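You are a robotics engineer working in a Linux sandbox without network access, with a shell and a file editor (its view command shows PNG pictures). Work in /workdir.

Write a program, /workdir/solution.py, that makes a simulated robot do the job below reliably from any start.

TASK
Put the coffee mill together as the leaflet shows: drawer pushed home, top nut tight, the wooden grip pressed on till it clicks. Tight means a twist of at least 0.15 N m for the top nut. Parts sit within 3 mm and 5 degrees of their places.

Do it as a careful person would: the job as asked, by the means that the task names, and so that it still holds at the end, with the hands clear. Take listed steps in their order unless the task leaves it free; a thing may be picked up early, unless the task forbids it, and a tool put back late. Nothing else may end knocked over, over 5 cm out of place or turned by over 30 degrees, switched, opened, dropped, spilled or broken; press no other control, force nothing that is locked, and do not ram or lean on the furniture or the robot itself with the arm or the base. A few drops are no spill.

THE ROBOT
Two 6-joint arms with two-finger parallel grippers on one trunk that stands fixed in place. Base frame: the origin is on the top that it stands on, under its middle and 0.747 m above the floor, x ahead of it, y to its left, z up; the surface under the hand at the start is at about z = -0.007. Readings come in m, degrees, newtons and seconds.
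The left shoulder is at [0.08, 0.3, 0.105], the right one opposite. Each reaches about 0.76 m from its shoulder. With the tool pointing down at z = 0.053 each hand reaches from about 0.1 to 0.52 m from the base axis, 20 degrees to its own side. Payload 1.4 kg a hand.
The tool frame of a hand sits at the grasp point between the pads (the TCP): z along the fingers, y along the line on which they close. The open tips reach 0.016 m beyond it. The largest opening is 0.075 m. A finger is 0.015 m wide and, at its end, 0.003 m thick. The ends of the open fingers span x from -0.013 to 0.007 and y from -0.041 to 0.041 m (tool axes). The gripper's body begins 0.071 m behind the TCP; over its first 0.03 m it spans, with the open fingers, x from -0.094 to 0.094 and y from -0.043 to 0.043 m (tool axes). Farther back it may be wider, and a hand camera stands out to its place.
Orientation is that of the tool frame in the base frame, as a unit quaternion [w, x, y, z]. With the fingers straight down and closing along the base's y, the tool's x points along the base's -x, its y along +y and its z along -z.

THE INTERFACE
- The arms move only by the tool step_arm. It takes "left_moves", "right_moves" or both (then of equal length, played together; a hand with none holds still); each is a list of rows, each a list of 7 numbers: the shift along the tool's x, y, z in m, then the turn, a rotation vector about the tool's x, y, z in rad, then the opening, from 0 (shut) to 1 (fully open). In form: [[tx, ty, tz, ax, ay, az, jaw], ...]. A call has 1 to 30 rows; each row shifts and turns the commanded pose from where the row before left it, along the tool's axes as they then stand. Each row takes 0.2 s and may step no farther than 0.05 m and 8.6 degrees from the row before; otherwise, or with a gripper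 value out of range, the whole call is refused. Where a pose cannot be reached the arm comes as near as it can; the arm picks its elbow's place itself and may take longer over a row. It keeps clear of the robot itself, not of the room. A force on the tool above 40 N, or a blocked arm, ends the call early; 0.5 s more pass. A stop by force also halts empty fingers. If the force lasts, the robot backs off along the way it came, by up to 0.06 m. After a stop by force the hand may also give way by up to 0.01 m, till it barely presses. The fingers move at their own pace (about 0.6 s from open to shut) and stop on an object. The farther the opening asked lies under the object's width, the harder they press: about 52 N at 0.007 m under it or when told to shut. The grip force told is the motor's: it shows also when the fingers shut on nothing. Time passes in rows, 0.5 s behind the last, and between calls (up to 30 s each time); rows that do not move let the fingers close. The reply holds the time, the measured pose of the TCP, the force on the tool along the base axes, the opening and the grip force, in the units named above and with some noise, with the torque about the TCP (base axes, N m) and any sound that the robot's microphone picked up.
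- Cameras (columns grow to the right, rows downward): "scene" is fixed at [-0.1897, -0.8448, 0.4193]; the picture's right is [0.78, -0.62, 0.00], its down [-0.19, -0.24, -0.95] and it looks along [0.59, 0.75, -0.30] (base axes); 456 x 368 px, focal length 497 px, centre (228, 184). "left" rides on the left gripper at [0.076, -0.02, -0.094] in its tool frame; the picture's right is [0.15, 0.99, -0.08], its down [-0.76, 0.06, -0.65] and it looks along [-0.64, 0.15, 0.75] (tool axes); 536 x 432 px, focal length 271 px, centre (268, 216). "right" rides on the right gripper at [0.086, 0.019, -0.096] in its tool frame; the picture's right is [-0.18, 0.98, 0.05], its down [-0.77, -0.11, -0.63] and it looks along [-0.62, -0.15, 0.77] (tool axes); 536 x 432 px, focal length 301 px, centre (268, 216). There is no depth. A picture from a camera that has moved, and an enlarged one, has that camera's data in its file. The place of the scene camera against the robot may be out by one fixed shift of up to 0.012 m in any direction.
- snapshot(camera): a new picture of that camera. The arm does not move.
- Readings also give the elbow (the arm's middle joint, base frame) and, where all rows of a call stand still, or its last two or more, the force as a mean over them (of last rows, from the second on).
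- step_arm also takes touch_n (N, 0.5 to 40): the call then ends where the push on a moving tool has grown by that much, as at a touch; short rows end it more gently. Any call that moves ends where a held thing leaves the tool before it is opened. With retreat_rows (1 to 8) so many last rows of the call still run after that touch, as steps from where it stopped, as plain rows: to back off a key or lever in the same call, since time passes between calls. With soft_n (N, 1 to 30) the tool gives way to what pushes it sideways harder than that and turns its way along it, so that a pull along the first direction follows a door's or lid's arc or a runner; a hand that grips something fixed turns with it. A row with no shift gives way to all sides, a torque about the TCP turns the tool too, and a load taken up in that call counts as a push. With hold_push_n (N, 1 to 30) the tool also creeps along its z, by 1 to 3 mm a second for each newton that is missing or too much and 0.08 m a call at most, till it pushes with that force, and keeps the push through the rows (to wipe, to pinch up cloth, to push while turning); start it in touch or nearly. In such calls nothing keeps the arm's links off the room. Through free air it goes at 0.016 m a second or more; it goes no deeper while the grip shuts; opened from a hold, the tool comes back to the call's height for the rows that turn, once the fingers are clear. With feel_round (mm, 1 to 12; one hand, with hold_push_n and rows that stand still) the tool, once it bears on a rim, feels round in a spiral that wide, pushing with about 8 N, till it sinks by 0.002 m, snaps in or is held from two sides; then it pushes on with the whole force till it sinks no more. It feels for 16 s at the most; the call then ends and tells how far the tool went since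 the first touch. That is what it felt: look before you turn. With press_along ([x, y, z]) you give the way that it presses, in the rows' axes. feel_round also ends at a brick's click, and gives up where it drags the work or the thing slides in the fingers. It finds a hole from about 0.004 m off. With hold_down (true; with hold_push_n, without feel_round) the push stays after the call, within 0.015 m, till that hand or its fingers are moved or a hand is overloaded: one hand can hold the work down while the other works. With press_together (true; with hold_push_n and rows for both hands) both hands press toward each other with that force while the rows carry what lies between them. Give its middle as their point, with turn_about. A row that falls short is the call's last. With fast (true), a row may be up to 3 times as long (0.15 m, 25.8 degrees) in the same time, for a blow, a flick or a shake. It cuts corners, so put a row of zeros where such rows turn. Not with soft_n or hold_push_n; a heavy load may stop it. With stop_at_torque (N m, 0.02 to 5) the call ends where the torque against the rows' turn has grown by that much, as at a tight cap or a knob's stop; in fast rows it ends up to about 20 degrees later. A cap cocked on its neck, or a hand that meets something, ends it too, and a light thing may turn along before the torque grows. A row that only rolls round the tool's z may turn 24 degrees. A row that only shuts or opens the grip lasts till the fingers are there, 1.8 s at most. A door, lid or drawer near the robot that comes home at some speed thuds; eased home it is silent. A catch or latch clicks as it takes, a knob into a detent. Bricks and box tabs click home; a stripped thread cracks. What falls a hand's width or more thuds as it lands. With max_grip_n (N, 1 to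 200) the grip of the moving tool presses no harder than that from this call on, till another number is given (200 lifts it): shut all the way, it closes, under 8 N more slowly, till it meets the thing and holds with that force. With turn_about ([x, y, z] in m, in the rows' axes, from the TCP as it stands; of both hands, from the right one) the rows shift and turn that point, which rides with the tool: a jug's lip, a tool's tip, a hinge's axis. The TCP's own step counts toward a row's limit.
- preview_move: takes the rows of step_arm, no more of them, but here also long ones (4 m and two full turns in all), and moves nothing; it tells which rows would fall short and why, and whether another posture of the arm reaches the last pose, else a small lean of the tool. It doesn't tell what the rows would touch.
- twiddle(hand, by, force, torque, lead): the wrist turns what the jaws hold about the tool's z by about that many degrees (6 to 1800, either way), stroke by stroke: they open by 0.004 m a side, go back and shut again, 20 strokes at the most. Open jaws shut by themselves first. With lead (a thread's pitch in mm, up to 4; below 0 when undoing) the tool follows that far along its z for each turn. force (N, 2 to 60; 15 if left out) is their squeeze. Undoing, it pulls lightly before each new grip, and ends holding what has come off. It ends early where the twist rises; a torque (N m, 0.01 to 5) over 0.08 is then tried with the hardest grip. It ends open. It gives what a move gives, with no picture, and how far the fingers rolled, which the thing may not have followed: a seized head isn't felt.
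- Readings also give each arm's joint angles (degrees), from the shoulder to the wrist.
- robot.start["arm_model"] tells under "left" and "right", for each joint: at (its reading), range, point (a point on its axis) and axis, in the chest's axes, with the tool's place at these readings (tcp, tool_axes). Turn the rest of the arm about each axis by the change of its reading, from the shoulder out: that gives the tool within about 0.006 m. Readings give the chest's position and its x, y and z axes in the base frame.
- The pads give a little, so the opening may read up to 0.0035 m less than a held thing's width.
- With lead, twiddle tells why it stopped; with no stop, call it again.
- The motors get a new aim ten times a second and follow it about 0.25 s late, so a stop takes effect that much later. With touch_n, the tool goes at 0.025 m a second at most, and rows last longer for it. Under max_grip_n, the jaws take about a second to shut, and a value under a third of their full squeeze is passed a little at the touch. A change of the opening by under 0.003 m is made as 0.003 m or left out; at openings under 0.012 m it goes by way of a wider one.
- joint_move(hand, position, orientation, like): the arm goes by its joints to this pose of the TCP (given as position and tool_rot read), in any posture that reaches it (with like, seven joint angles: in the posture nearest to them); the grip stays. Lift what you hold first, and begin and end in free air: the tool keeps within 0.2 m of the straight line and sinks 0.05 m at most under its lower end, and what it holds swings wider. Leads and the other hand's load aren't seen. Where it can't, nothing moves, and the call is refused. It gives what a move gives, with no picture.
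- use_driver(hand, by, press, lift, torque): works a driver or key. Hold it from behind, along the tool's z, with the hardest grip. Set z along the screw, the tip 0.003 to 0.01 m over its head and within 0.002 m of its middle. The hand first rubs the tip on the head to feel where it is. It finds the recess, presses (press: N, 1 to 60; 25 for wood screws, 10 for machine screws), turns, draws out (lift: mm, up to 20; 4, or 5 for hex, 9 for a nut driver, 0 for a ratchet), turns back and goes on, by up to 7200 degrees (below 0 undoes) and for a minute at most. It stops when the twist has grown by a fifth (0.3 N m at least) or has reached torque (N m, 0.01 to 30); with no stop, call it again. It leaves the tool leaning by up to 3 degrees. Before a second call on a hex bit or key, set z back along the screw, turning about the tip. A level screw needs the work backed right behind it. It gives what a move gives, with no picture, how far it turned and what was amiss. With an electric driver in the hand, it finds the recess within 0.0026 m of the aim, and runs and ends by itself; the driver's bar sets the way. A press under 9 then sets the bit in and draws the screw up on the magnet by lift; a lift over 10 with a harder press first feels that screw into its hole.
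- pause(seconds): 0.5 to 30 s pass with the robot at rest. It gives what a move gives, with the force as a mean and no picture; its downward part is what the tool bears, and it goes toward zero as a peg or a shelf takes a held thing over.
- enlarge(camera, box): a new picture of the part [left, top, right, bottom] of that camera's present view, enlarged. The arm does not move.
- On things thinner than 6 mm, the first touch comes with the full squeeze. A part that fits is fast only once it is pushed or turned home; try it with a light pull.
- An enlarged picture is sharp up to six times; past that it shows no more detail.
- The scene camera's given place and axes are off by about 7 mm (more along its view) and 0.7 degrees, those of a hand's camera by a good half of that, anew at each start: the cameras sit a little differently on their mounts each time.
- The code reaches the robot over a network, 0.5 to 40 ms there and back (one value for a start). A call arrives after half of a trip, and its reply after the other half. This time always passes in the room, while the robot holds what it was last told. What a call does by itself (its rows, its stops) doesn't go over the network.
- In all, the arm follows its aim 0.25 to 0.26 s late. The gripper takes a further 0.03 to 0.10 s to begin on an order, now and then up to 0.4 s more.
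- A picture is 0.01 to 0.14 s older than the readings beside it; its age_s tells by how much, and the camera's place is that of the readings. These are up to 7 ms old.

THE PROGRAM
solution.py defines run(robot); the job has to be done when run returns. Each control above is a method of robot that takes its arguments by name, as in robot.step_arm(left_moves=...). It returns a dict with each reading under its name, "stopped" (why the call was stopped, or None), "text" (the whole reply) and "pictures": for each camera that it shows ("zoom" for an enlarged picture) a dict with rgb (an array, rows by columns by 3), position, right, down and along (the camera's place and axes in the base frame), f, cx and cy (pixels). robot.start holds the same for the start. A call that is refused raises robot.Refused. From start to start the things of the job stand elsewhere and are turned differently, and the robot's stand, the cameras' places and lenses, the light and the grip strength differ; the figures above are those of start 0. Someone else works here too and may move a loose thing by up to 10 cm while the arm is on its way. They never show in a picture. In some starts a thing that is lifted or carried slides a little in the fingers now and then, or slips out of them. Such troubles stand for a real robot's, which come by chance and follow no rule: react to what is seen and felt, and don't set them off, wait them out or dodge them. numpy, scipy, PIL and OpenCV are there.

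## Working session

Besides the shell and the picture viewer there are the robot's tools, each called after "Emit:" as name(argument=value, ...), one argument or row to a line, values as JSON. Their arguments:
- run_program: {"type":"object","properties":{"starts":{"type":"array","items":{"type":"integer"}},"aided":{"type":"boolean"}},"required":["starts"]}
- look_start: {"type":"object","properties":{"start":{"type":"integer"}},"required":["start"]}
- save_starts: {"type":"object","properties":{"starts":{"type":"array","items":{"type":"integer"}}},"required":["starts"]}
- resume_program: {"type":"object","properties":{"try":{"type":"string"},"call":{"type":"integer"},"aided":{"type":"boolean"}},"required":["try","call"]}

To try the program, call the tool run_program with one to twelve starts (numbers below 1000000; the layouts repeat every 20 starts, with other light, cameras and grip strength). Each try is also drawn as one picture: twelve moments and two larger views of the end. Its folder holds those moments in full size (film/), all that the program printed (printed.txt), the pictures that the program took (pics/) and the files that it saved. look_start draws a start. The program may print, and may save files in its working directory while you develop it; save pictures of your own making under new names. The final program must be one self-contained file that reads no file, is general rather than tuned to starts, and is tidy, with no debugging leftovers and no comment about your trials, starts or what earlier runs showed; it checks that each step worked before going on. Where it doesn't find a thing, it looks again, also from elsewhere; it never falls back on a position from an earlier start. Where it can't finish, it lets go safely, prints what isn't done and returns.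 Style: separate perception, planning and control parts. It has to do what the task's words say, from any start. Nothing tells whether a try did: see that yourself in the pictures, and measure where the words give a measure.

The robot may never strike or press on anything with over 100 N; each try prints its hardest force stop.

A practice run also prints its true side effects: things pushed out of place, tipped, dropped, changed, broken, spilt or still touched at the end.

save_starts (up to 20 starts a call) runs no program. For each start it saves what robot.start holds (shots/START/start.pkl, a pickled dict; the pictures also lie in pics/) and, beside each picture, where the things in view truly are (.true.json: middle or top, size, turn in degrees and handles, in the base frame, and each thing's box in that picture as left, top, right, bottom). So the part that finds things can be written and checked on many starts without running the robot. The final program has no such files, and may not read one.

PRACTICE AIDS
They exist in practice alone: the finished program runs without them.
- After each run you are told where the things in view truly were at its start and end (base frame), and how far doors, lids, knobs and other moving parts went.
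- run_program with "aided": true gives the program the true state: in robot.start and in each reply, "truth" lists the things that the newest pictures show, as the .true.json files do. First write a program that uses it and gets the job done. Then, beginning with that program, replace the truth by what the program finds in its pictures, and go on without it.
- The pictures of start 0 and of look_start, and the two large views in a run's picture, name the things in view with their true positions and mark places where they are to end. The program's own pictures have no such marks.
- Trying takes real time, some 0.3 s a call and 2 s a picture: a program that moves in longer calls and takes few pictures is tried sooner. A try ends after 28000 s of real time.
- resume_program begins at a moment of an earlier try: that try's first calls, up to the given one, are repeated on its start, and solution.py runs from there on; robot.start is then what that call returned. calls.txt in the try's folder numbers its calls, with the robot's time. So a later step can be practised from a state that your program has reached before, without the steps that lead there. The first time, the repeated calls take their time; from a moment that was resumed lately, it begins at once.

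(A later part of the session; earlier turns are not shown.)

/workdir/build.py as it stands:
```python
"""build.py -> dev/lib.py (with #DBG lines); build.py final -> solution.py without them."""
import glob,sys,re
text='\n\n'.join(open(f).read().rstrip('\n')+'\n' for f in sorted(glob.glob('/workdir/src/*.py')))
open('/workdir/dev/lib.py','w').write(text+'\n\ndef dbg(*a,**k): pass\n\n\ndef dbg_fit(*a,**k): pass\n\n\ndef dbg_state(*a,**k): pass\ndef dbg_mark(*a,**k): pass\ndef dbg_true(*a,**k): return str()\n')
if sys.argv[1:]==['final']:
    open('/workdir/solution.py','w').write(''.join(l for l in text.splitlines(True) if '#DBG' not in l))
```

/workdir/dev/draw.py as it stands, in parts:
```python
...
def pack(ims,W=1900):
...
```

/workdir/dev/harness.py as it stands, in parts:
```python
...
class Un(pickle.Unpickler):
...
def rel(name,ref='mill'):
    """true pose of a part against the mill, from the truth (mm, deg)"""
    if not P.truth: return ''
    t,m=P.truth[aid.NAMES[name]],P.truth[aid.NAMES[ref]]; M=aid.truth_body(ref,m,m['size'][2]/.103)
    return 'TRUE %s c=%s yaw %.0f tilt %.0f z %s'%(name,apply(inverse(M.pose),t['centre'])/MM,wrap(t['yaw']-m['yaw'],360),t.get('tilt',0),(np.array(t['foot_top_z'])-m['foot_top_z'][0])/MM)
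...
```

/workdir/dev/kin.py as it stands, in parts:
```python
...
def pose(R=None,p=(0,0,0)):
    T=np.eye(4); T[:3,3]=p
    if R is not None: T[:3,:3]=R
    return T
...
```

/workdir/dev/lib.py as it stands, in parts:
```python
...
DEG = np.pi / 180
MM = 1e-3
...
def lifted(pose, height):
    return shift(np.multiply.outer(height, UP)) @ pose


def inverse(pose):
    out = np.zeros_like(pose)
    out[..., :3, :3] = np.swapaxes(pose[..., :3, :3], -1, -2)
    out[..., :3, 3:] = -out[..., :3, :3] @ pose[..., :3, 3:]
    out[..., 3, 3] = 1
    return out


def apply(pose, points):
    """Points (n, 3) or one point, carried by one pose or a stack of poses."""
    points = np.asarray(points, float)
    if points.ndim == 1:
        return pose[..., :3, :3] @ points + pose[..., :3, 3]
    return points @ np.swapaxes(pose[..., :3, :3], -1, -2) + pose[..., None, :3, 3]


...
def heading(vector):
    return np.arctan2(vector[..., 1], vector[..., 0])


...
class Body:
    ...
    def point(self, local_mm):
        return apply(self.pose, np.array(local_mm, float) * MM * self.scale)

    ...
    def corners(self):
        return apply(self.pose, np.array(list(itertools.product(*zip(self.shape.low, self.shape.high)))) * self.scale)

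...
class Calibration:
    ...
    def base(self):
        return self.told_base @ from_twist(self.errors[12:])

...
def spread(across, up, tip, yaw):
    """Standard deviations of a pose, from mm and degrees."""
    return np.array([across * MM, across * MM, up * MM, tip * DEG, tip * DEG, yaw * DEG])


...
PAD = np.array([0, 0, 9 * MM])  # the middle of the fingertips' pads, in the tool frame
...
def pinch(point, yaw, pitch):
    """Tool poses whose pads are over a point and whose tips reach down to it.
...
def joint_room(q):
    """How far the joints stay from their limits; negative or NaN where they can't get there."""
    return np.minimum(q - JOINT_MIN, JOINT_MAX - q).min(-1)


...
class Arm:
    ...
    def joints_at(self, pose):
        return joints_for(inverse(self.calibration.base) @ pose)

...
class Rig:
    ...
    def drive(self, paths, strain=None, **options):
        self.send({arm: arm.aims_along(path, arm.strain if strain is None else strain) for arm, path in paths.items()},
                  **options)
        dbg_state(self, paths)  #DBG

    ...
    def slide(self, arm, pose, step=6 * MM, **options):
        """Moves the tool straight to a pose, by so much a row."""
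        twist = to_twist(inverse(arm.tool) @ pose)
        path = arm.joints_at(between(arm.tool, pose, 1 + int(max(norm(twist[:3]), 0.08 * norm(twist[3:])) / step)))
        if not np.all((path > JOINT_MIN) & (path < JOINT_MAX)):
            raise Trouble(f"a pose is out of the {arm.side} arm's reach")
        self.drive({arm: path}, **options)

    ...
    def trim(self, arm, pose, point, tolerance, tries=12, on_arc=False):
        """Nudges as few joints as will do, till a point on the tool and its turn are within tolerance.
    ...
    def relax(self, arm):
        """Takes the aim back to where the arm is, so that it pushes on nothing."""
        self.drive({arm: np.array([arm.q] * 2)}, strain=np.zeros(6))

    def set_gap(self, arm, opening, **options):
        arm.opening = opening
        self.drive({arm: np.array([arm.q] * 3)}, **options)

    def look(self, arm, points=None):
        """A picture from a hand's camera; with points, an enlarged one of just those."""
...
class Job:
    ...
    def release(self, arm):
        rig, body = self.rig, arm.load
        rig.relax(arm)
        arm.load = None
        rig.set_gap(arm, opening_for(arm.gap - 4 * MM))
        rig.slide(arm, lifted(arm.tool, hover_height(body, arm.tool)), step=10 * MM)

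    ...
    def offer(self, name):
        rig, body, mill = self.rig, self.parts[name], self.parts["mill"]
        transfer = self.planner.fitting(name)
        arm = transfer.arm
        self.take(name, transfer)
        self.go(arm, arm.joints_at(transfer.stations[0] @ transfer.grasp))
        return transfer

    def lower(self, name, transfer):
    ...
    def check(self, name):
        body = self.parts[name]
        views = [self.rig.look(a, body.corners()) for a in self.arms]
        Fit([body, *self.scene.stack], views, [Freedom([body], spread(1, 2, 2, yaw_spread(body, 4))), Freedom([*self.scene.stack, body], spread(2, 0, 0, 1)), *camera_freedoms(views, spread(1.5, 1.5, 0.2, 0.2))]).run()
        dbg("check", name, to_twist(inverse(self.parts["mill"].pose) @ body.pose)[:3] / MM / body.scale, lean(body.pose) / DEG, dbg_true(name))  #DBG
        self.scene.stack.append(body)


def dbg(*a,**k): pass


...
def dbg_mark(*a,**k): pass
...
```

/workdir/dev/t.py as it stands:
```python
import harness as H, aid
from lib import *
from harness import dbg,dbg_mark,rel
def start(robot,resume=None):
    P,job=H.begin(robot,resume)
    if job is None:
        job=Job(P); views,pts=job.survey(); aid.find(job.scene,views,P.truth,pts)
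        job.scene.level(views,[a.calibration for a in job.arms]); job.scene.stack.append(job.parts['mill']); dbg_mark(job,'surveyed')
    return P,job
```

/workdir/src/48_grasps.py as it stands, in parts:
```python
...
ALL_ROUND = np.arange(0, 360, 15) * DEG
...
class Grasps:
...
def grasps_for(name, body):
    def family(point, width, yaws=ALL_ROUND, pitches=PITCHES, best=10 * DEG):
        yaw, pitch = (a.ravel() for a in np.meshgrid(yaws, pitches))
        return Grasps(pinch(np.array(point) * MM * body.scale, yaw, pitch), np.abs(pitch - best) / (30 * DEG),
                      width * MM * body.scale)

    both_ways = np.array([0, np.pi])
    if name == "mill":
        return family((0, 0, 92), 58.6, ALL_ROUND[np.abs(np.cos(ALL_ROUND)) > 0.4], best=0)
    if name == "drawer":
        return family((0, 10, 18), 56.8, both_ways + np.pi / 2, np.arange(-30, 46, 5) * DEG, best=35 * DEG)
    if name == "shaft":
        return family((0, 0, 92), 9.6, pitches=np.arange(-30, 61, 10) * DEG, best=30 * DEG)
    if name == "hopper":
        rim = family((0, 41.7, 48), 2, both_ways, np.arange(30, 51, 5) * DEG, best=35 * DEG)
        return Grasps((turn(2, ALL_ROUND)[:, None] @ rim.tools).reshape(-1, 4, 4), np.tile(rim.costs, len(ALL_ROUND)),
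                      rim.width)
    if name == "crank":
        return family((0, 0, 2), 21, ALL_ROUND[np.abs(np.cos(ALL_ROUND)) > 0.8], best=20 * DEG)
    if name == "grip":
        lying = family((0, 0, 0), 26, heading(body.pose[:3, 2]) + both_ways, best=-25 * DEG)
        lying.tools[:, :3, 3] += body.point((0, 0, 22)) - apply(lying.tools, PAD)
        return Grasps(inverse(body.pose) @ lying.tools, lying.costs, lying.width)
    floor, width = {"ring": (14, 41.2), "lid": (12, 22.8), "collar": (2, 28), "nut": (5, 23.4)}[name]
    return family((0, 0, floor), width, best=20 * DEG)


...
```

```bash
cd /workdir && ./lg 022 0 'trim|viewp' | cut -c1-170
```

```text
232 r at [264.7 8.2 144.8] miss [2.5 -.2 5.3] dq [-.2 -.3 -.5 .2 .7 .3] F [-1.2 .2 1.2] gap 53.4
233 r at [264.5 12.2 169.3] miss [2.3 3.8 -.2] dq [-.1 0 .3 -1.5 .3 -.3] F [0 -1.8 -2.2] gap 53.4
234 r at [256.8 -4.2 194.] miss [-.1 -4.8 -2.6] dq [-.2 0 .1 1.5 -.2 -.3] F [1.2 3.1 1.7] gap 53.4
235 r at [259.5 .5 247.4] miss [2.7 0 3.9] dq [-.1 -.1 .1 -1. 1.1 .4] F [1.2 -5.4 -3.7] gap 53.4
235 take hopper left .02 [-22.3 21.8 94.1 53.9 -33.2 -70.8 -61.7 3.4 69.9 72.1 -1.1 -2.5 -61.9 -4.3 105.9 43.8 -1.3 -2.7]
236 r at [253.7 -172.5 339.8] miss [-.1 .2 1.] dq [-.6 -.8 .9 -1. -.9 .3] F [-.5 2.6 -3.3] gap .0
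237 l at [447. 202.5 97.] miss [.8 -1.1 2.7] dq [0 -.3 -.2 -.1 .1 .1] F [-6.2 4.1 -2.7] gap 20.0
238 fit f0238_1_hopper hopper .82 | [.7 .4 .1 -.2 -.1 0]
240 l at [446.2 203.4 69.] miss [-.6 -.7 1.5] dq [0 0 -.5 .6 .4 .1] F [2.1 -2.7 1.7] gap 20.0
244 l at [446.1 204.2 65.5] miss [-.1 0 .1] dq [0 0 0 0 0 0] F [-1.5 .1 -.1] gap 3.6
244 gap 3.60 1.99
245 l at [446. 203.7 91.4] miss [-.1 -.5 -4.1] dq [-.1 .1 .7 -.8 0 0] F [-.4 -.1 -4.9] gap 3.6
246 fit f0246_2_hopper hopper .91 | [.9 -1.2 .7 .7 .9 0]
247 l at [225.9 -6.5 270.3] miss [-2.3 3.3 -2.5] dq [.1 0 .2 .9 .3 -.4] F [.5 .5 .9] gap 3.6
247 MARK offer hopper
249 fit f0249_3_hopper_shaft hopper .85 shaft .80 | [0 0 0 0 -.1 0] [-.2 -.9 .4 -.1 0 0] [0 0 0 0 .1 0] [.2 -.7 .2 .1 .1 -.1]
250 l at [227.9 -7.9 230.8] miss [-1.7 2.3 -4.1] dq [.2 .5 0 1. .6 .5] F [1.6 -5.6 3.3] gap 3.6
253 fit f0253_4_hopper_shaft hopper .87 shaft .70 | [-.1 0 0 0 0 0] [.4 .1 .2 0 -.1 0] [0 0 0 0 -.3 .1] [.3 -.6 -.3 .2 .1 -.1]
266 l at [230.6 -12.1 219.3] miss [0 .1 -.9] dq [0 0 .1 -.1 0 0] F [-1.7 2.7 -4.5] gap 3.6
266 gate [-.7 .8 -6.1] TRUE hopper c=[1. 1. 185.5] yaw 122 tilt 3 z [152. 217.]
267 l at [229.5 -7.7 195.] miss [-.5 2.1 -4.] dq [.1 .5 -.1 .8 0 0] F [3.1 -3.7 1.6] gap 3.6
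267 down [-1.2 3.5 40.1]
268 l at [229.7 -8.5 172.1] miss [-.3 1.3 -2.9] dq [0 .7 -.4 .9 0 .1] F [3.8 -4.5 1.3] gap 3.6
268 down [-.9 2.4 17.2]
269 l at [230.1 -8.9 154.5] miss [.1 .9 2.4] dq [.1 .1 -.7 .8 0 .1] F [2.8 -3.8 3.] gap 3.6
269 down [.1 1.1 -.4]
270 l at [230.2 -9.3 154.6] miss [.1 -.3 .1] dq [0 0 0 0 0 0] F [.1 -.6 -.6] gap 3.6
271 l at [230 -9.4 154.6] miss [-.2 -.1 0] dq [0 0 0 0 .1 0] F [.1 -1.2 .7] gap 17.7
272 l at [230.5 -10.2 186.8] miss [.5 -.8 2.2] dq [0 -.5 .3 -.7 0 0] F [-2. 4. -4.3] gap 17.7
274 fit f0274_5_hopper_mill hopper .79 mill .81 drawer .00 shaft .69 ring .45 | [-.6 -.4 -.3 .1 0 0] [-.2 .8 0 0 0 .1] [-.4 .1 .2 0 -.1 -.1] [.5 -.5 .7 0 .1 0]
274 check hopper [.5 -.4 89.4] .23 TRUE hopper c=[1. -1. 120.5] yaw 122 tilt 0 z [89. 150]
275 l at [230.8 -10.5 276.9] miss [2.6 -.7 4.2] dq [.2 -1.3 1.2 -2. -.2 .3] F [-1.9 4.5 -4.8] gap 17.7
275 MARK hopper
275 take lid left .33 [-24. 33.9 83. 62.2 30.2 86.9 -56.3 5.3 74.7 70.9 -5.7 -11. -56.4 1.2 94.2 55.6 -5.8 -11.1]
276 r at [263.3 -163.1 276.3] miss [.6 -2.9 -1.4] dq [-.6 -.5 .6 -.4 .2 0] F [-1. 1.8 1.4] gap .0
277 l at [421.7 92.3 60] miss [-.5 2. 1.3] dq [.1 -.2 0 .3 -.2 -.9] F [-4.3 1.6 .2] gap 40.7
278 fit f0278_6_lid lid .88 | [.1 -.3 .4 -.2 0 0]
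280 l at [424.7 88.5 35.9] miss [2.3 -1.7 3.8] dq [.1 0 -.8 .3 .4 .4] F [0 1.1 2.6] gap 40.7
281 l at [425.7 89.4 33.2] miss [3.5 -.9 4.] dq [.1 -.1 -.8 .3 0 .4] F [3.4 -.4 1.4] gap 40.7
293 l at [425.7 88.8 34.9] miss [.9 -.5 1.3] dq [0 0 -.3 .1 0 0] F [-4.7 1.2 .5] gap 21.8
293 gap 21.80 22.73
294 l at [429.3 87. 64.] miss [3.6 -1.8 -1.] dq [0 .8 -1.1 .1 0 .1] F [-.2 -.1 -3.8] gap 21.8
295 fit f0295_7_lid lid .83 | [-.7 -.4 1.5 -.2 -.3 0]
296 l at [260.6 12.9 236.9] miss [-2.8 2.4 -1.] dq [-.1 -1.2 1.7 -.8 .3 .9] F [3.8 -3.3 3.7] gap 21.8
296 MARK offer lid
298 fit f0298_8_lid_shaft lid .75 shaft .63 | [.1 -.1 -.1 .1 .1 0] [.4 -.7 .1 -.1 0 0] [0 0 0 -.2 0 .4] [0 .1 .5 0 -.1 0]
301 fit f0301_9_lid_shaft lid .73 shaft .65 | [0 0 0 0 0 0] [.2 .5 .3 0 0 0] [0 0 0 -.2 .2 -.1] [.3 .3 .1 .1 -.1 0]
306 l at [263.6 11.6 227.6] miss [-.8 1.2 1.8] dq [0 -.5 .2 0 0 0] F [-1.1 1.3 -1.5] gap 21.8
306 gate [-.4 .4 -2.6] TRUE lid c=[1. -1. 205.5] yaw -134 tilt 1 z [193. 218.]
307 l at [264.1 11. 206.2] miss [.1 -.2 -1.3] dq [0 .4 -.3 .3 0 .3] F [1.2 -5.9 3.] gap 21.8
307 down [0 .1 27.2]
308 l at [263.6 11.2 184.9] miss [-.4 .1 -1.3] dq [0 .3 -.2 .3 0 -.3] F [2.5 -5. 2.7] gap 21.8
308 down [-.5 .2 5.8]
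309 l at [264.9 10.8 178.3] miss [1. -.3 4.4] dq [.1 -.2 -.5 .2 0 .3] F [1.8 -4.5 3.8] gap 21.8
309 down [1.2 -.6 -.6]
310 l at [265.2 10.9 178.3] miss [.3 .1 -.1] dq [.1 0 0 0 0 0] F [-.6 -1.7 -.4] gap 21.8
311 l at [265.2 10.8 178.3] miss [0 -.1 0] dq [0 0 0 0 0 0] F [-.8 -1. .4] gap 35.7
312 l at [266.9 7.8 212.3] miss [1.6 -3. 4.] dq [0 -.7 .4 -1.4 0 0] F [-3.8 4.7 -5.] gap 35.7
314 fit f0314_10_lid_mill lid .84 mill .87 drawer .00 shaft .67 ring .00 hopper .69 | [-1.1 .3 .3 .3 .5 0] [-.4 -.6 0 0 0 .4] [-.3 -.1 .5 -.3 -.1 -.2] [.5 .4 2.2 -.2 .1 .
314 check lid [-.4 .2 144.8] .23 TRUE lid c=[0 1. 155.5] yaw -135 tilt 0 z [144. 166.]
315 l at [265.7 8.4 241.5] miss [2.4 -2.2 3.7] dq [0 -1. .9 -1.8 -.3 0] F [-1.6 5.5 -5.8] gap 35.7
315 MARK lid
315 take collar right .33 [34. 1.5 129.3 53.6 -30.4 -96.9 58.2 9.4 73.2 70.8 12.3 23.9 58.3 6.5 86.3 60.5 12.3 24.]
316 l at [219.2 166.8 314.9] miss [-.1 .7 1.3] dq [.5 -.7 .5 -.7 .3 -.5] F [-.3 -3.1 3.2] gap .0
317 r at [230.7 -127.4 48.9] miss [2. .9 .2] dq [-.2 .2 -.2 -.3 -.1 .4] F [.5 -.3 3.2] gap 45.5
318 fit f0318_11_collar collar .97 | [-.3 -.9 .1 -.1 -.1 0]
320 r at [227. -131. 21.8] miss [-1.4 -1.7 -.1] dq [-.1 0 .1 .4 .1 0] F [1.3 -1. 1.4] gap 45.5
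322 r at [229.4 -128.3 18.6] miss [0 .1 0] dq [0 0 0 0 0 0] F [-.9 -.7 0] gap 26.8
322 gap 26.80 27.92
323 r at [230.6 -127. 47.1] miss [1.3 1.4 -1.6] dq [.1 .4 0 -.5 0 .1] F [-.7 2. -3.4] gap 26.8
324 fit f0324_12_collar collar .94 | [.1 .1 0 0 -.1 0]
325 r at [261.9 .6 225.3] miss [-1.1 -3.6 -3.] dq [-.2 -.5 1.1 0 -.2 -.4] F [-1.6 -4.4 -4.2] gap 26.8
325 MARK offer collar
327 fit f0327_13_collar_shaft collar .88 shaft .86 | [-.5 -.1 .2 -.4 .5 0] [-.8 -.4 -.8 0 .1 0] [0 0 -.1 .3 .1 -.7] [0 -.3 0 0 .1 0]
328 r at [263.2 3.2 220.9] miss [0 -.6 -2.5] dq [0 .2 .2 .1 .1 .1] F [2.6 5.4 4.1] gap 26.8
333 fit f0333_14_collar_shaft collar .89 shaft .83 | [.9 .3 -.4 .4 -.3 0] [1. 0 .1 0 -.1 0] [0 0 0 -.1 0 -.1] [.6 -.2 -.3 0 0 .1]
338 r at [264.3 6.1 210.4] miss [-.1 .3 -1.2] dq [.1 .2 0 0 .1 .1] F [-2.8 -4.2 -3.2] gap 26.8
338 gate [.9 1.5 -7.6] TRUE collar c=[-1. -2. 197.5] yaw -12 tilt 2 z [191. 203.]
339 r at [264.1 3.8 189.2] miss [1.3 .1 -1.] dq [0 .6 -.5 .4 .4 .3] F [4.1 4.3 2.2] gap 26.8
339 down [1.3 -.1 3.5]
340 r at [263.9 4.4 185.2] miss [1.1 .7 4.5] dq [-.1 0 -.8 .4 .1 -.2] F [3. 4.5 5.6] gap 26.8
340 down [1.2 .8 -.5]
341 r at [264. 4.5 185.3] miss [.1 .1 .1] dq [0 0 0 0 0 -.1] F [-.8 -.7 -1.8] gap 26.7
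342 r at [264.3 4.3 185.3] miss [.3 -.2 0] dq [-.1 0 0 0 0 0] F [-1.5 -.9 -2.3] gap 40.7
343 r at [266.4 7.8 219.3] miss [2.1 3.4 4.] dq [0 -.3 -.1 -1.1 0 0] F [-4.6 -5.1 -4.4] gap 40.7
345 fit f0345_15_collar_mill collar .90 mill .00 drawer .00 shaft .73 ring .00 hopper .81 lid .94 | [-.6 -.5 .1 -.3 .2 0] [.3 .2 0 0 0 -.2] [.1 -.7 -1.5 -.1 -.2 0] [-.3 .
345 check collar [-.7 -.4 166.9] .42 TRUE collar c=[-1. 0 172.5] yaw -12 tilt 0 z [166. 177.]
346 r at [265.2 8.5 234.2] miss [2.3 4.3 6.] dq [.1 -.2 -.6 -1. .1 0] F [-3.2 -5.9 -5.] gap 40.7
346 MARK collar
346 take crank right .33 [-2.1 8.3 122.9 32.4 -24.7 -53.1 51.9 8.7 74.5 69.4 -11.4 -18.9 51.9 6.4 84.3 61.7 -11.3 -18.8]
347 l at [123.9 92. 259.] miss [2.8 .2 -1.] dq [.7 .4 .3 -.6 .6 .9] F [2.5 .5 3.1] gap .0
348 r at [382.8 -271.7 60.2] miss [.7 2.9 1.] dq [.3 0 -.1 -.3 -.3 1.] F [0 1.1 2.5] gap 37.7
349 fit f0349_16_crank crank .92 | [.3 .7 .4 .3 -.4 0]
351 r at [381.6 -271.3 22.6] miss [-.8 2.7 .2] dq [.2 .1 -.1 .2 -.6 .2] F [.5 .8 2.5] gap 37.7
354 r at [383.5 -274.3 20.5] miss [.4 .1 .1] dq [0 0 0 -.1 -.1 -.1] F [-.7 -.7 .4] gap 17.8
354 gap 17.80 20.94
355 r at [386.7 -274.2 59.5] miss [3.2 .1 -1.5] dq [0 .4 0 -.8 0 0] F [-.7 .5 -3.9] gap 17.8
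356 fit f0356_17_crank crank .32 | [.4 -.1 .7 -.9 1.4 -1.8]
357 r at [267.2 1.7 227.1] miss [1.1 -.4 -.5] dq [0 -.5 .8 -.8 .1 -.6] F [-3.9 -5.6 -6.6] gap 17.8
357 MARK offer crank
359 fit f0359_18_crank_shaft crank .35 shaft .76 | [-.1 -.1 .1 .2 -.9 -2.5] [-.4 .4 -.5 0 .1 0] [0 0 0 -.3 .2 -.2] [-.5 .1 -.5 0 .1 0]
360 r at [268.1 1.9 225.] miss [1.4 -2.1 1.] dq [-.2 -.2 -.1 .2 .4 -.1] F [-3.1 -1.8 -1.6] gap 17.8
363 fit f0363_19_crank_shaft crank .35 shaft .69 | [.4 1.1 -.7 4.1 -2.3 -2.3] [.2 .3 -.4 0 0 0] [0 0 0 -.4 0 -.1] [-.1 .5 -.7 -.1 .2 .2]
364 r at [268.1 5.6 222.] miss [1.8 2. 1.3] dq [0 -.3 .3 -.9 0 -.3] F [-4.6 -4.3 -5.8] gap 17.8
370 r at [267.2 4.9 215.7] miss [-1.1 -.8 4.1] dq [0 -.7 0 0 0 0] F [.5 -1.5 .6] gap 17.8
370 gate [-.1 .3 -2.6] TRUE crank c=[25. 28.9 214.5] yaw 49 tilt 5 z [195. 232.]
371 r at [266.7 4.1 204.] miss [.5 1.7 8.3] dq [.3 -1.3 .1 -1. .4 0] F [4.3 3.1 6.] gap 17.8
371 down [1. 2.2 7.1]
372 r at [267. 4.1 204.] miss [.3 0 0] dq [0 -.1 .1 -.2 0 0] F [1.1 .5 .4] gap 17.8
373 r at [267. 4.1 204.] miss [0 0 0] dq [0 0 0 0 0 0] F [1.1 1. .3] gap 31.9
374 r at [266.1 4.3 243.5] miss [-.9 .2 3.1] dq [.1 -1.3 1.2 -1.3 -.1 0] F [-5.3 -5.9 -6.8] gap 31.9
376 fit f0376_20_crank_mill crank .16 mill .83 drawer .00 shaft .24 ring .00 hopper .79 lid .90 collar .31 | [-.6 .3 -.4 -.7 -.3 -1.9] [-.5 -1.1 0 0 0 .1] [-.4 .7 -.8 -.4
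376 check crank [-.8 -2.5 184.7] 2.25 TRUE crank c=[26. 34. 189.5] yaw 51 tilt 9 z [168. 210]
377 r at [262.6 -.5 225.9] miss [-3.4 -2.5 -1.7] dq [.4 -.3 .5 .5 .4 -.6] F [4. 3.7 4.4] gap 31.9
377 MARK crank
```

View /workdir/runs/022_start6/film.png

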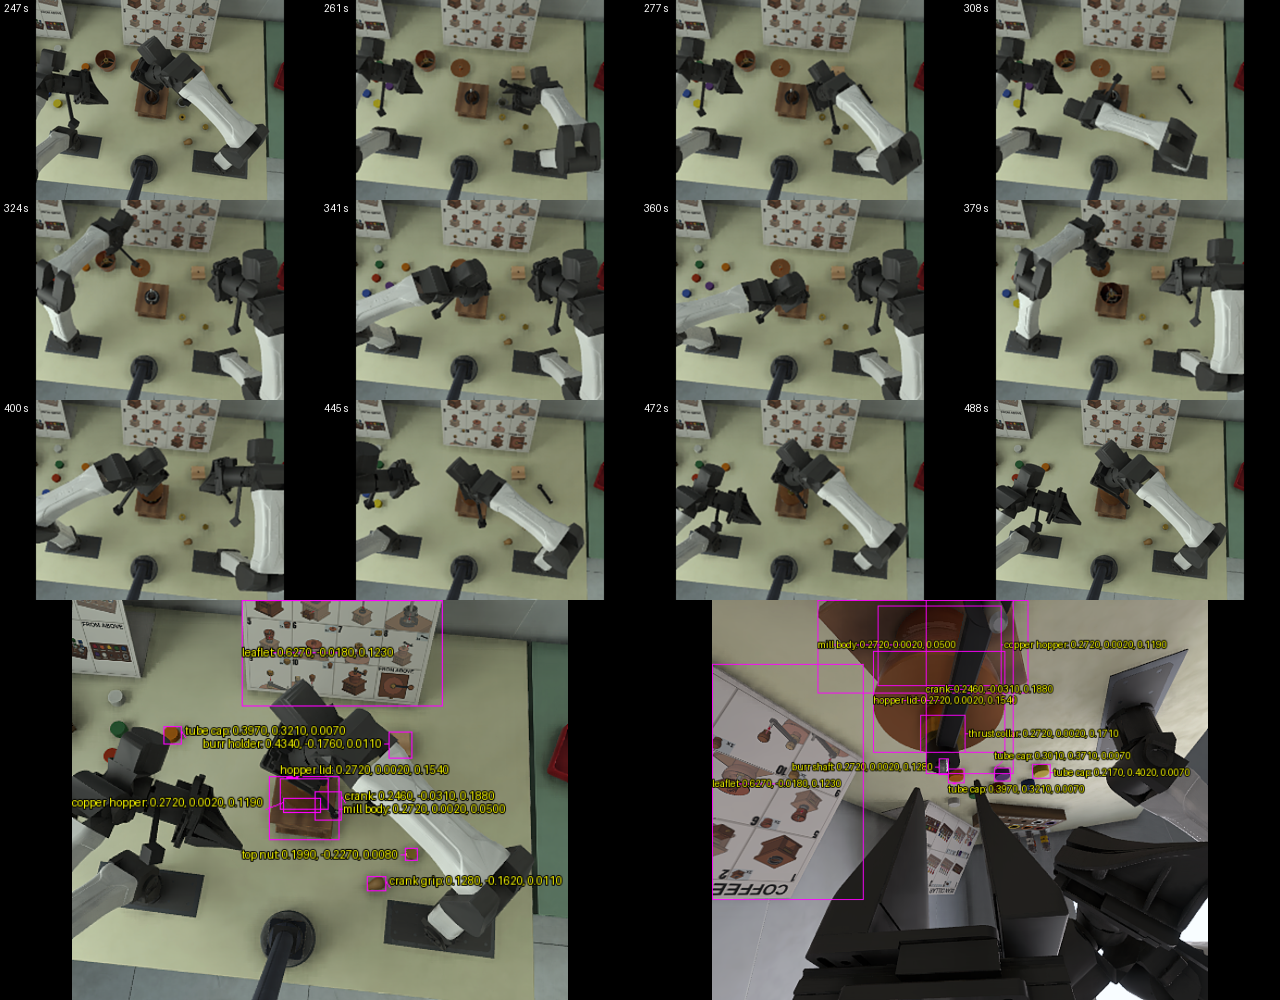

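```bash
cd /workdir/runs/022_start6 && python3 -c "
import cv2,numpy as np
a=np.hstack([cv2.imread('f0349_16_crank.jpg'),cv2.imread('f0356_17_crank.jpg')])
b=cv2.imread('f0363_19_crank_shaft.jpg'); c=cv2.imread('f0376_20_crank_mill.jpg')
W=max(x.shape[1] for x in (a,b,c))
cv2.imwrite('/workdir/tmp/m.png',np.vstack([np.pad(x,((0,0),(0,W-x.shape[1]),(0,0))) for x in (a,b,c)]))"
```

```text
(no output)
```

View /workdir/tmp/m.png

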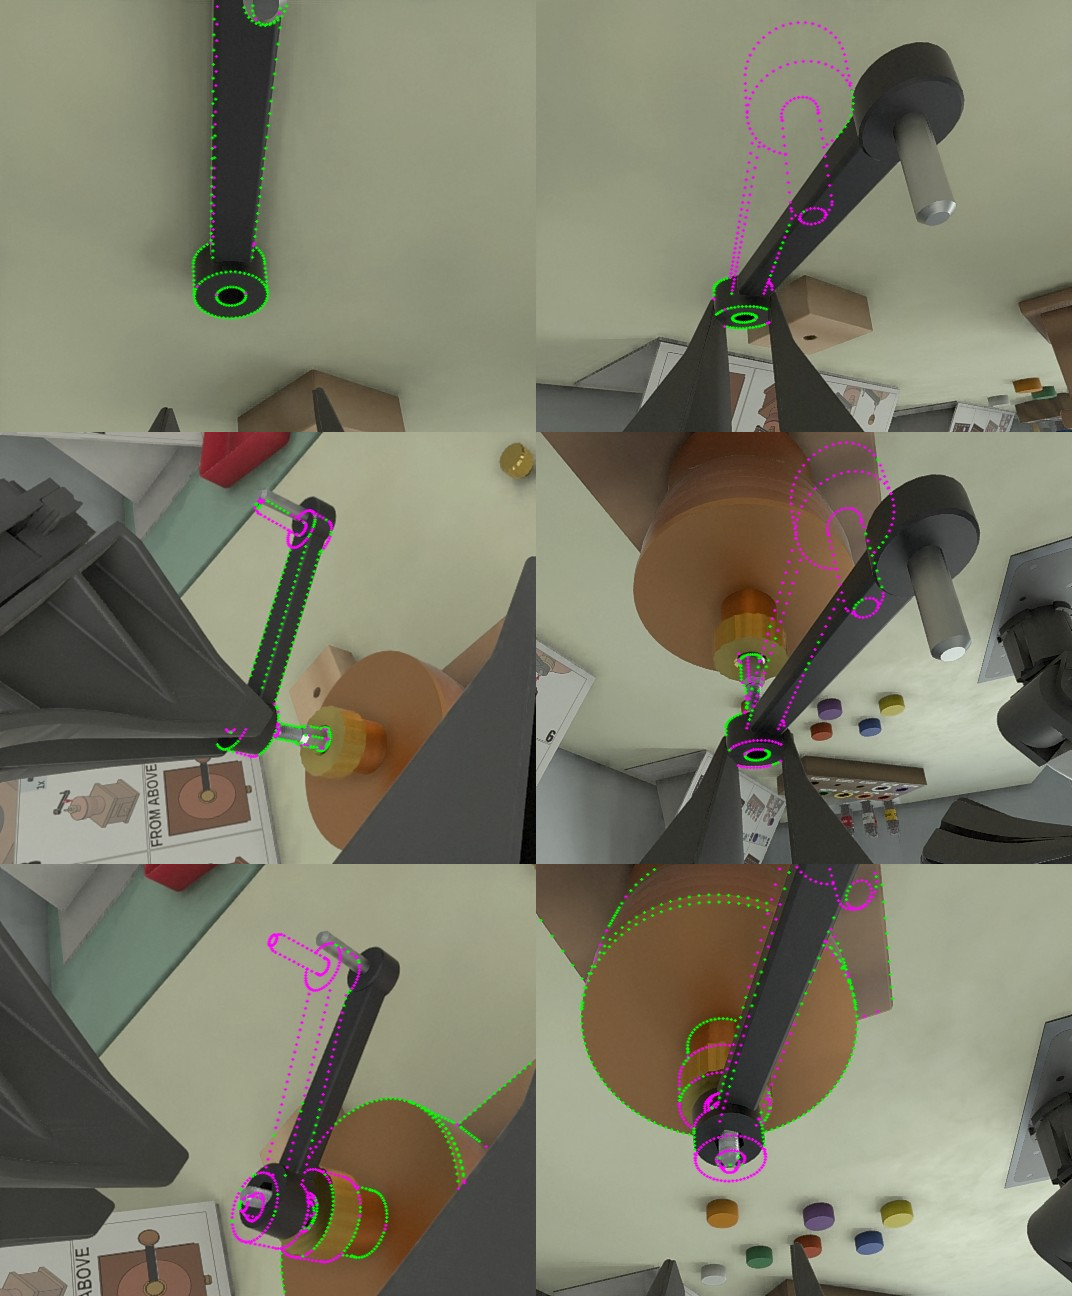

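```bash
cd /workdir && python3 - <<'EOF'
import re
p='src/48_grasps.py'; s=open(p).read()
s=s.replace("""family((0, 0, 2), 21, ALL_ROUND[np.abs(np.cos(ALL_ROUND)) > 0.8], best=20 * DEG)""","""family((0, 0, 2), 18.8, np.array([-30, 30, 150, 210]) * DEG, best=20 * DEG)""")
open(p,'w').write(s)
EOF
cat > solution.py <<'EOF'
import sys; sys.path.insert(0,'/workdir/dev')
from t import *
def retreat(job,tr):
    for s in tr.stations[-2::-1]: job.rig.slide(tr.arm, s@tr.grasp, step=12*MM)
def run(robot):
    P,job=start(robot,(22,346))
    dbg('shaft yaw',heading((inverse(job.parts['mill'].pose)@job.parts['shaft'].pose)[:3,0])/DEG,rel('shaft'))
    for n in ('crank','nut'):
        job.tr=job.offer(n); dbg_mark(job,'offer '+n); job.lower(n,job.tr); dbg_mark(job,'low '+n); job.release(job.tr.arm); job.check(n); dbg(rel('crank'),rel('shaft')); dbg_mark(job,n)
EOF
python3 build.py
```

```text
(no output)
```

Emit:
resume_program(
  try="022_start6",
  call=346,
  aided=true,
)

```text
start 6: the program ran to its end; ended at 519 s after 62 calls; force stops 0; side effects: none; picture: runs/023_start6/film.png
truly, at the start (base frame, m): mill body middle [0.405, -0.061, 0.05], turned 104.0 degrees; mill drawer middle [0.291, 0.072, 0.016], turned 104.0 degrees; burr shaft middle [0.437, -0.176, 0.074], turned -90.0 degrees; ring burr middle [0.29, -0.121, 0.009], turned 105.0 degrees; copper hopper middle [0.425, 0.227, 0.029], turned 52.0 degrees; hopper lid middle [0.427, 0.08, 0.01], turned -22.0 degrees; thrust collar middle [0.228, -0.128, 0.004], turned -95.0 degrees; crank middle [0.354, -0.302, 0.013], turned -141.0 degrees; top nut middle [0.199, -0.227, 0.008], turned 174.0 degrees; crank grip middle [0.128, -0.162, 0.011], turned -174.0 degrees; tube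 cap middle [0.397, 0.321, 0.007], turned -55.0 degrees; tube cap middle [0.301, 0.371, 0.007], turned -130.0 degrees; burr holder middle [0.437, -0.176, 0.011], turned -82.0 degrees; tube cap middle [0.394, 0.44, 0.007], turned -88.0 degrees; tube cap middle [0.329, 0.438, 0.007], turned -88.0 degrees; tube cap middle [0.469, 0.464, 0.007], turned -58.0 degrees
truly, at the end (base frame, m): mill body middle [0.272, 0.002, 0.05], turned -180.0 degrees; mill drawer middle [0.272, 0.016, 0.028], turned -180.0 degrees; burr shaft middle [0.272, 0.003, 0.128], turned -2.0 degrees; ring burr middle [0.272, 0.003, 0.099], turned 1.0 degrees; copper hopper middle [0.272, 0.003, 0.119], turned -58.0 degrees; hopper lid middle [0.272, 0.003, 0.154], turned 45.0 degrees; thrust collar middle [0.272, 0.004, 0.171], turned 169.0 degrees; crank middle [0.25, -0.031, 0.187], turned -122.0 degrees; top nut middle [0.272, 0.003, 0.203], turned 152.0 degrees; burr holder middle [0.434, -0.176, 0.011], turned -82.0 degrees; leaflet middle [0.627, -0.018, 0.123], turned -88.0 degrees; tube cap middle [0.397, 0.321, 0.007], turned -55.0 degrees; tube cap middle [0.301, 0.371, 0.007], turned -130.0 degrees
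```

```bash
cd /workdir && ./lg 023 0 'trim|viewp' | cut -c1-170; cat > tmp/ov.py <<'EOF'
import sys,glob,cv2,numpy as np
sys.path.insert(0,'/workdir/dev'); import draw
run=sorted(glob.glob('/workdir/runs/%s*'%sys.argv[1]))[0]
ims=[cv2.imread(f) for c in sys.argv[2:] for f in sorted(glob.glob('%s/f%04d_*.jpg'%(run,int(c))))]
cv2.imwrite('/workdir/tmp/m.png',draw.pack(ims,1650))
EOF
```

```text
346 shaft yaw 177.59 TRUE shaft c=[0 0 129.5] yaw 178 tilt 0 z [59. 199.]
346 take crank right .33 [4.2 1.8 131.6 17.8 -2.8 -4.8 58.4 9.8 72.8 71.5 13.6 26.6 58.5 7.5 82.8 63.8 13.7 26.6]
347 l at [220.2 165.8 312.3] miss [.9 -.3 -1.3] dq [.5 0 .5 -.3 .7 .3] F [-.2 1.8 -5.1] gap .0
348 r at [381.8 -268.5 58.8] miss [1.5 3.2 -.4] dq [.1 .4 -.2 -.2 -.8 .5] F [4.5 .4 1.7] gap 36.7
349 fit f0349_1_crank crank .89 | [-.3 .5 1.2 .4 -.2 .2]
351 r at [378.5 -269.5 22.8] miss [-1.3 1.7 -.4] dq [.1 -.2 .3 0 -.3 .2] F [.2 1.1 2.3] gap 36.7
355 r at [379.5 -270.9 21.] miss [.2 .2 0] dq [0 0 0 0 0 0] F [-.7 -1.9 -.8] gap 17.8
355 gap 17.80 18.75
356 r at [381.7 -271. 60.8] miss [2.2 -.1 -.7] dq [-.1 .5 -.2 -.3 0 .2] F [.7 -1.1 -5.3] gap 17.8
357 fit f0357_2_crank crank .85 | [-.2 -.1 -.5 .8 .5 -.7]
358 r at [267.1 6.6 226.5] miss [3.7 2.4 -1.1] dq [-.2 .6 -.3 -.6 .3 -.1] F [-2.5 -5.8 -5.8] gap 17.8
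358 MARK offer crank
360 fit f0360_3_crank_shaft crank .82 shaft .75 | [-.1 -.1 0 -.5 -.2 -.5] [-.2 0 .5 0 0 0] [0 0 0 0 0 -.2] [.3 -1.7 -.1 .2 -.1 0]
363 fit f0363_4_crank_shaft crank .81 shaft .73 | [0 0 0 .1 .4 0] [.3 -.4 -.1 -.1 0 0] [0 0 0 -.1 .1 .3] [.5 -1.2 .3 .2 -.1 0]
376 r at [264.9 6. 216.6] miss [-.4 .2 .8] dq [.1 -.1 0 0 0 0] F [-.1 -.7 .8] gap 17.8
376 gate [.3 .9 -3.3] TRUE crank c=[19. 33. 211.5] yaw 59 tilt 2 z [195. 227.]
377 r at [263. 5. 198.3] miss [-.4 1.1 1.9] dq [.4 .5 -1. .8 .6 .5] F [2.8 4.1 5.1] gap 17.8
377 down [-.3 1. 0]
377 MARK low crank
378 r at [263.1 5.2 198.2] miss [.1 .2 -.1] dq [0 .1 0 0 .1 0] F [-.7 -2.3 -2.9] gap 17.8
379 r at [263.2 5.3 198.2] miss [0 .1 0] dq [0 0 0 0 0 0] F [-2. -4. -2.8] gap 31.9
380 r at [264.9 8.8 239.6] miss [1.8 3.4 2.] dq [0 -.1 0 -1. .1 .1] F [-3.3 -4.4 -4.7] gap 31.9
382 fit f0382_5_crank_mill crank .84 mill .60 drawer .00 shaft .45 ring .00 hopper .61 lid .89 collar .87 | [.3 -.8 1.1 4.8 -2.3 .2] [-.1 .4 0 0 0 -.3] [.2 -.7 -1.4 -.2 0
382 check crank [-.1 -.4 179.] 5.10 TRUE crank c=[21. 34. 188.5] yaw 58 tilt 5 z [170 207.]
382 TRUE crank c=[21. 34. 188.5] yaw 58 tilt 5 z [170 207.] TRUE shaft c=[-1. 0 129.5] yaw 178 tilt 0 z [59. 199.]
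382 MARK crank
382 take nut left .33 [-78.9 50.8 56.2 50.2 -19.1 -38.8 -53.8 4.5 77.6 68.3 3.1 4.3 -53.9 2.9 84. 63.4 3.1 4.3]
383 r at [43.7 -116. 309.3] miss [.1 .9 -3.] dq [1.1 0 .8 -.1 1.5 1.] F [2. 1.3 4.6] gap .0
384 l at [194.3 -222.4 54.2] miss [.1 -.8 2.5] dq [0 .2 -.8 .5 0 .3] F [-1.1 11.2 -2.1] gap 41.2
385 fit f0385_6_nut nut .65 | [1.2 -.3 -.4 0 0 0]
387 l at [195.4 -222. 22.] miss [0 -.1 -2.3] dq [-.1 1. -1.4 1. -.1 .3] F [.6 -11. 1.5] gap 41.2
388 l at [194.8 -221.6 18.5] miss [-.6 .4 -3.5] dq [0 0 .7 -.6 .2 .1] F [-1.3 8.3 -.5] gap 22.7
388 gap 22.70 23.33
389 l at [194.4 -222.2 48.5] miss [-.4 -.6 0] dq [0 -.1 .2 -.3 0 -.1] F [-1.4 10.7 -2.9] gap 22.7
390 fit f0390_7_nut nut .66 | [.7 -.9 .7 .2 -.5 0]
391 l at [264.8 8.6 228.4] miss [-.2 -1.6 -2.6] dq [-.2 .9 -.6 .6 -.1 -.4] F [2.5 -4.3 3.2] gap 22.7
391 MARK offer nut
393 fit f0393_8_nut_shaft nut .60 shaft .76 | [-.1 .1 0 .2 -.3 0] [.2 -.4 -.7 0 0 0] [0 0 -.1 .3 .3 .1] [.1 -.7 .8 .1 0 -.1]
394 l at [264.4 10.9 221.] miss [-1.6 -.3 -2.1] dq [-.2 .2 .2 .1 .1 .4] F [1.6 -5.2 3.3] gap 22.7
398 fit f0398_9_nut_shaft nut .61 shaft .80 | [.1 -.1 -.1 -.2 .1 0] [-.2 0 -.2 0 0 0] [0 0 0 0 0 .1] [.2 -.4 .4 0 0 -.1]
402 l at [266.4 10.4 212.9] miss [-.3 .6 2.1] dq [.1 -.4 .1 -.1 .1 0] F [-2.3 1.4 .8] gap 22.7
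402 gate [.4 -.5 -4.2] TRUE nut c=[-1. 1. 204.5] yaw -28 tilt 1 z [195. 213.]
403 l at [264. 11.7 212.5] miss [-.4 .3 10.8] dq [-.1 -1.5 -.2 -.4 -.1 0] F [4.4 -1.5 7.9] gap 22.7
403 down [0 -.3 6.]
403 MARK low nut
404 l at [264.3 11.5 212.9] miss [.3 -.1 .5] dq [0 -.1 0 -.1 0 0] F [3.7 -2.2 4.8] gap 22.7
405 l at [264.3 11.5 212.9] miss [0 0 0] dq [0 0 0 0 0 0] F [2.7 -2.5 4.] gap 36.7
406 l at [263. 13.2 246.6] miss [-1.3 1.6 1.6] dq [0 -1.2 1.2 -.9 0 .2] F [-2.3 4.3 -5.1] gap 36.7
408 fit f0408_10_nut_mill nut .69 mill .00 drawer .00 shaft .00 ring .00 hopper .00 lid .92 collar .82 crank .84 | [-.2 .4 -.1 .7 2.4 0] [-1.2 -.4 0 0 0 .1] [-.2 -.7 -.2 
408 check nut [-.1 0 195.4] 1.49 TRUE nut c=[0 0 204.5] yaw -28 tilt 0 z [195. 213.]
408 TRUE crank c=[22. 34. 188.5] yaw 58 tilt 6 z [170 207.] TRUE shaft c=[0 0 129.5] yaw 178 tilt 0 z [59. 199.]
408 MARK nut
```

```bash
cd /workdir && python3 tmp/ov.py 023 382 398 408
```

```text
(no output)
```

View /workdir/tmp/m.png

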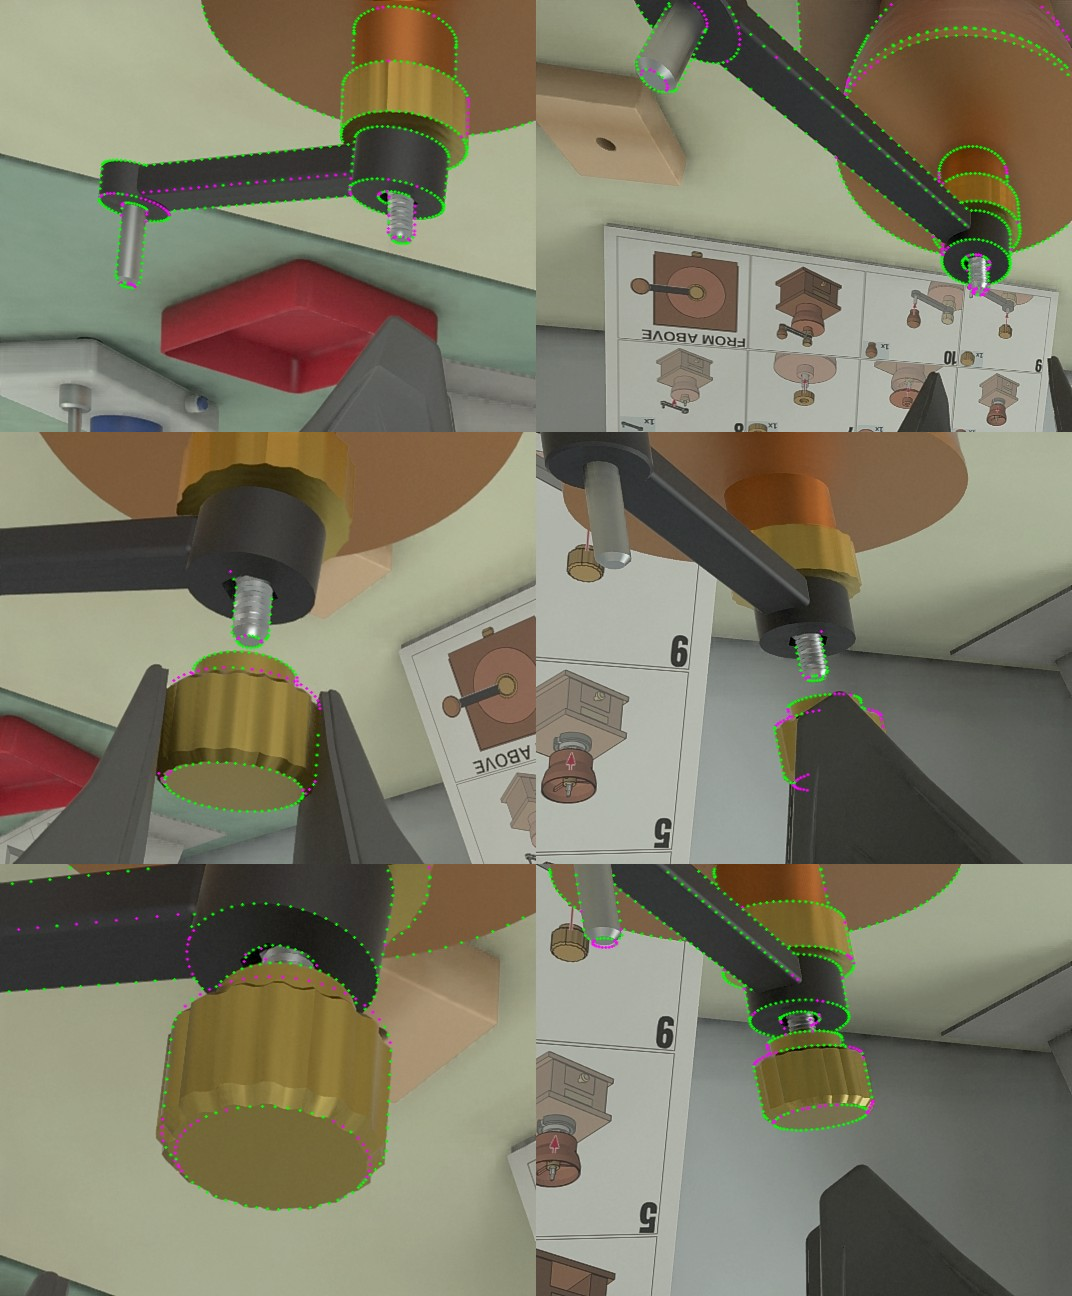

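```bash
cd /workdir && cat > tmp/ld.py <<'EOF'
import harness as H,glob,lib
from lib import *
def load(run,call):
    job,truth,start=H.Un(open(glob.glob('/workdir/runs/%03d*/ck_%04d.pkl'%(run,call))[0],'rb')).load()
    return job
EOF
cat > tmp/n1.py <<'EOF'
import sys; sys.path.insert(0,'tmp')
from ld import *
job=load(23,408); nut=job.parts['nut']
for arm in job.arms:
    out=heading(nut.pose[:3,3]-arm.calibration.base[:3,3]); print(arm.side,out/DEG,norm((nut.pose-arm.calibration.base)[:2,3]))
    for p in (-60,-45,-30,-20,10,15,20,25,30,35,40,45,55):
        y=np.arange(-180,181,5)*DEG
        q=arm.joints_at(pinch(nut.point((0,0,5)),out+y,np.full(len(y),p*DEG)))
        ok=joint_room(q)>5*DEG
        print(p,''.join('#' if o else '.' for o in ok),ok.sum()*5,(np.ptp(q[ok],axis=0)/DEG if ok.any() else ''))
EOF
./py tmp/n1.py
```

```text
left -55.22102718300548 0.35928186856298705
-60 .......................####...................####....................... 40 [ 57.6  17.6  19.6  29.2 119.5 225.2]
-45 .......................####...................####....................... 40 [ 50.9  13.8  15.1  17.8  89.6 222.8]
-30 ........................##.....................##........................ 20 [ 40.1   3.8   4.    4.   58.7 215.2]
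-20 ......................................................................... 0 
10 ......................................................................... 0 
15 ......................................................................... 0 
20 #######............................................................###### 65 [ 2.9  1.6  2.4  3.5 19.  54.9]
25 ##########.....................................................########## 100 [ 8.2  5.4  7.4 10.2 37.2 92.6]
30 ############..................................................########### 115 [ 13.5  10.1  13.5  18.   50.8 111.1]
35 ############.................................................############ 120 [ 18.5  12.7  16.1  21.8  62.1 119.1]
40 #############...............................................############# 130 [ 24.   17.9  22.   30.   75.2 134.1]
45 #############...............................................############# 130 [ 28.6  20.8  24.8  34.3  85.6 136.8]
55 ##############.............................................############## 140 [ 38.   31.2  35.7  51.8 108.8 159.4]
right 55.35272029960246 0.37158913896884815
-60 ......................####.....................###....................... 35 [ 55.4  16.7  20.8  28.8 119.2 209.3]
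-45 .......................###....................####....................... 35 [ 49.   13.2  15.7  18.   89.4 218.1]
-30 ........................##.....................##........................ 20 [ 38.5   4.1   4.2   4.3  58.4 217. ]
-20 ......................................................................... 0 
10 ......................................................................... 0 
15 ......................................................................... 0 
20 ######.............................................................###### 60 [ 2.5  1.2  1.8  2.6 17.4 49.8]
25 ##########.....................................................########## 100 [ 7.9  5.5  7.8 10.5 37.1 92.3]
30 ###########..................................................############ 115 [ 13.   10.2  14.2  18.3  50.6 110.5]
35 ############................................................############# 125 [ 18.1  14.8  19.9  25.7  63.2 124.3]
40 #############...............................................############# 130 [ 23.   18.   22.9  30.6  74.8 133. ]
45 #############..............................................############## 135 [ 27.8  23.6  30.   40.   86.4 142.3]
55 ##############.............................................############## 140 [ 36.6  30.9  36.7  52.3 108.4 157. ]
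```

```bash
cd /workdir && cat > solution.py <<'EOF'
import sys; sys.path.insert(0,'/workdir/dev')
from t import *
def run(robot):
    P,job=start(robot,(23,408)); rig=job.rig; nut=job.parts['nut']; arm,oth=job.arms
    back=heading(arm.calibration.base[:3,3]-nut.pose[:3,3])
    def tool(y): return pinch(nut.point((0,0,5)),back+np.asarray(y)*DEG,np.full(np.shape(y),30*DEG))
    arm.opening=41*MM
    rig.slide(arm,lifted(tool(0),20*MM)); rig.slide(arm,tool(0))
    y0=0
    for k in range(5):
        rig.drive({arm:arm.joints_at(tool(np.linspace(y0,52,2+int((52-y0)/8))[1:]))})
        T=tool(52); rig.trim(arm,T,apply(T,PAD),spread(1,1.2,1.5,3))
        rig.set_gap(arm,0,max_grip_n=20)
        for part in np.array_split(np.linspace(52,-52,15)[1:],2):
            rig.drive({arm:arm.joints_at(tool(part))}); dbg('torque',np.array(rig.reply['left_wrist_torque'])*100)
        rig.relax(arm); rig.set_gap(arm,41*MM); y0=-52
        v=rig.look(oth,np.vstack([nut.corners(),job.parts['mill'].corners()]))
        dbg(rel('nut'),rel('crank'),P.truth['mill body']['centre'])
    dbg_mark(job,'strokes')
EOF
```

```text
(no output)
```

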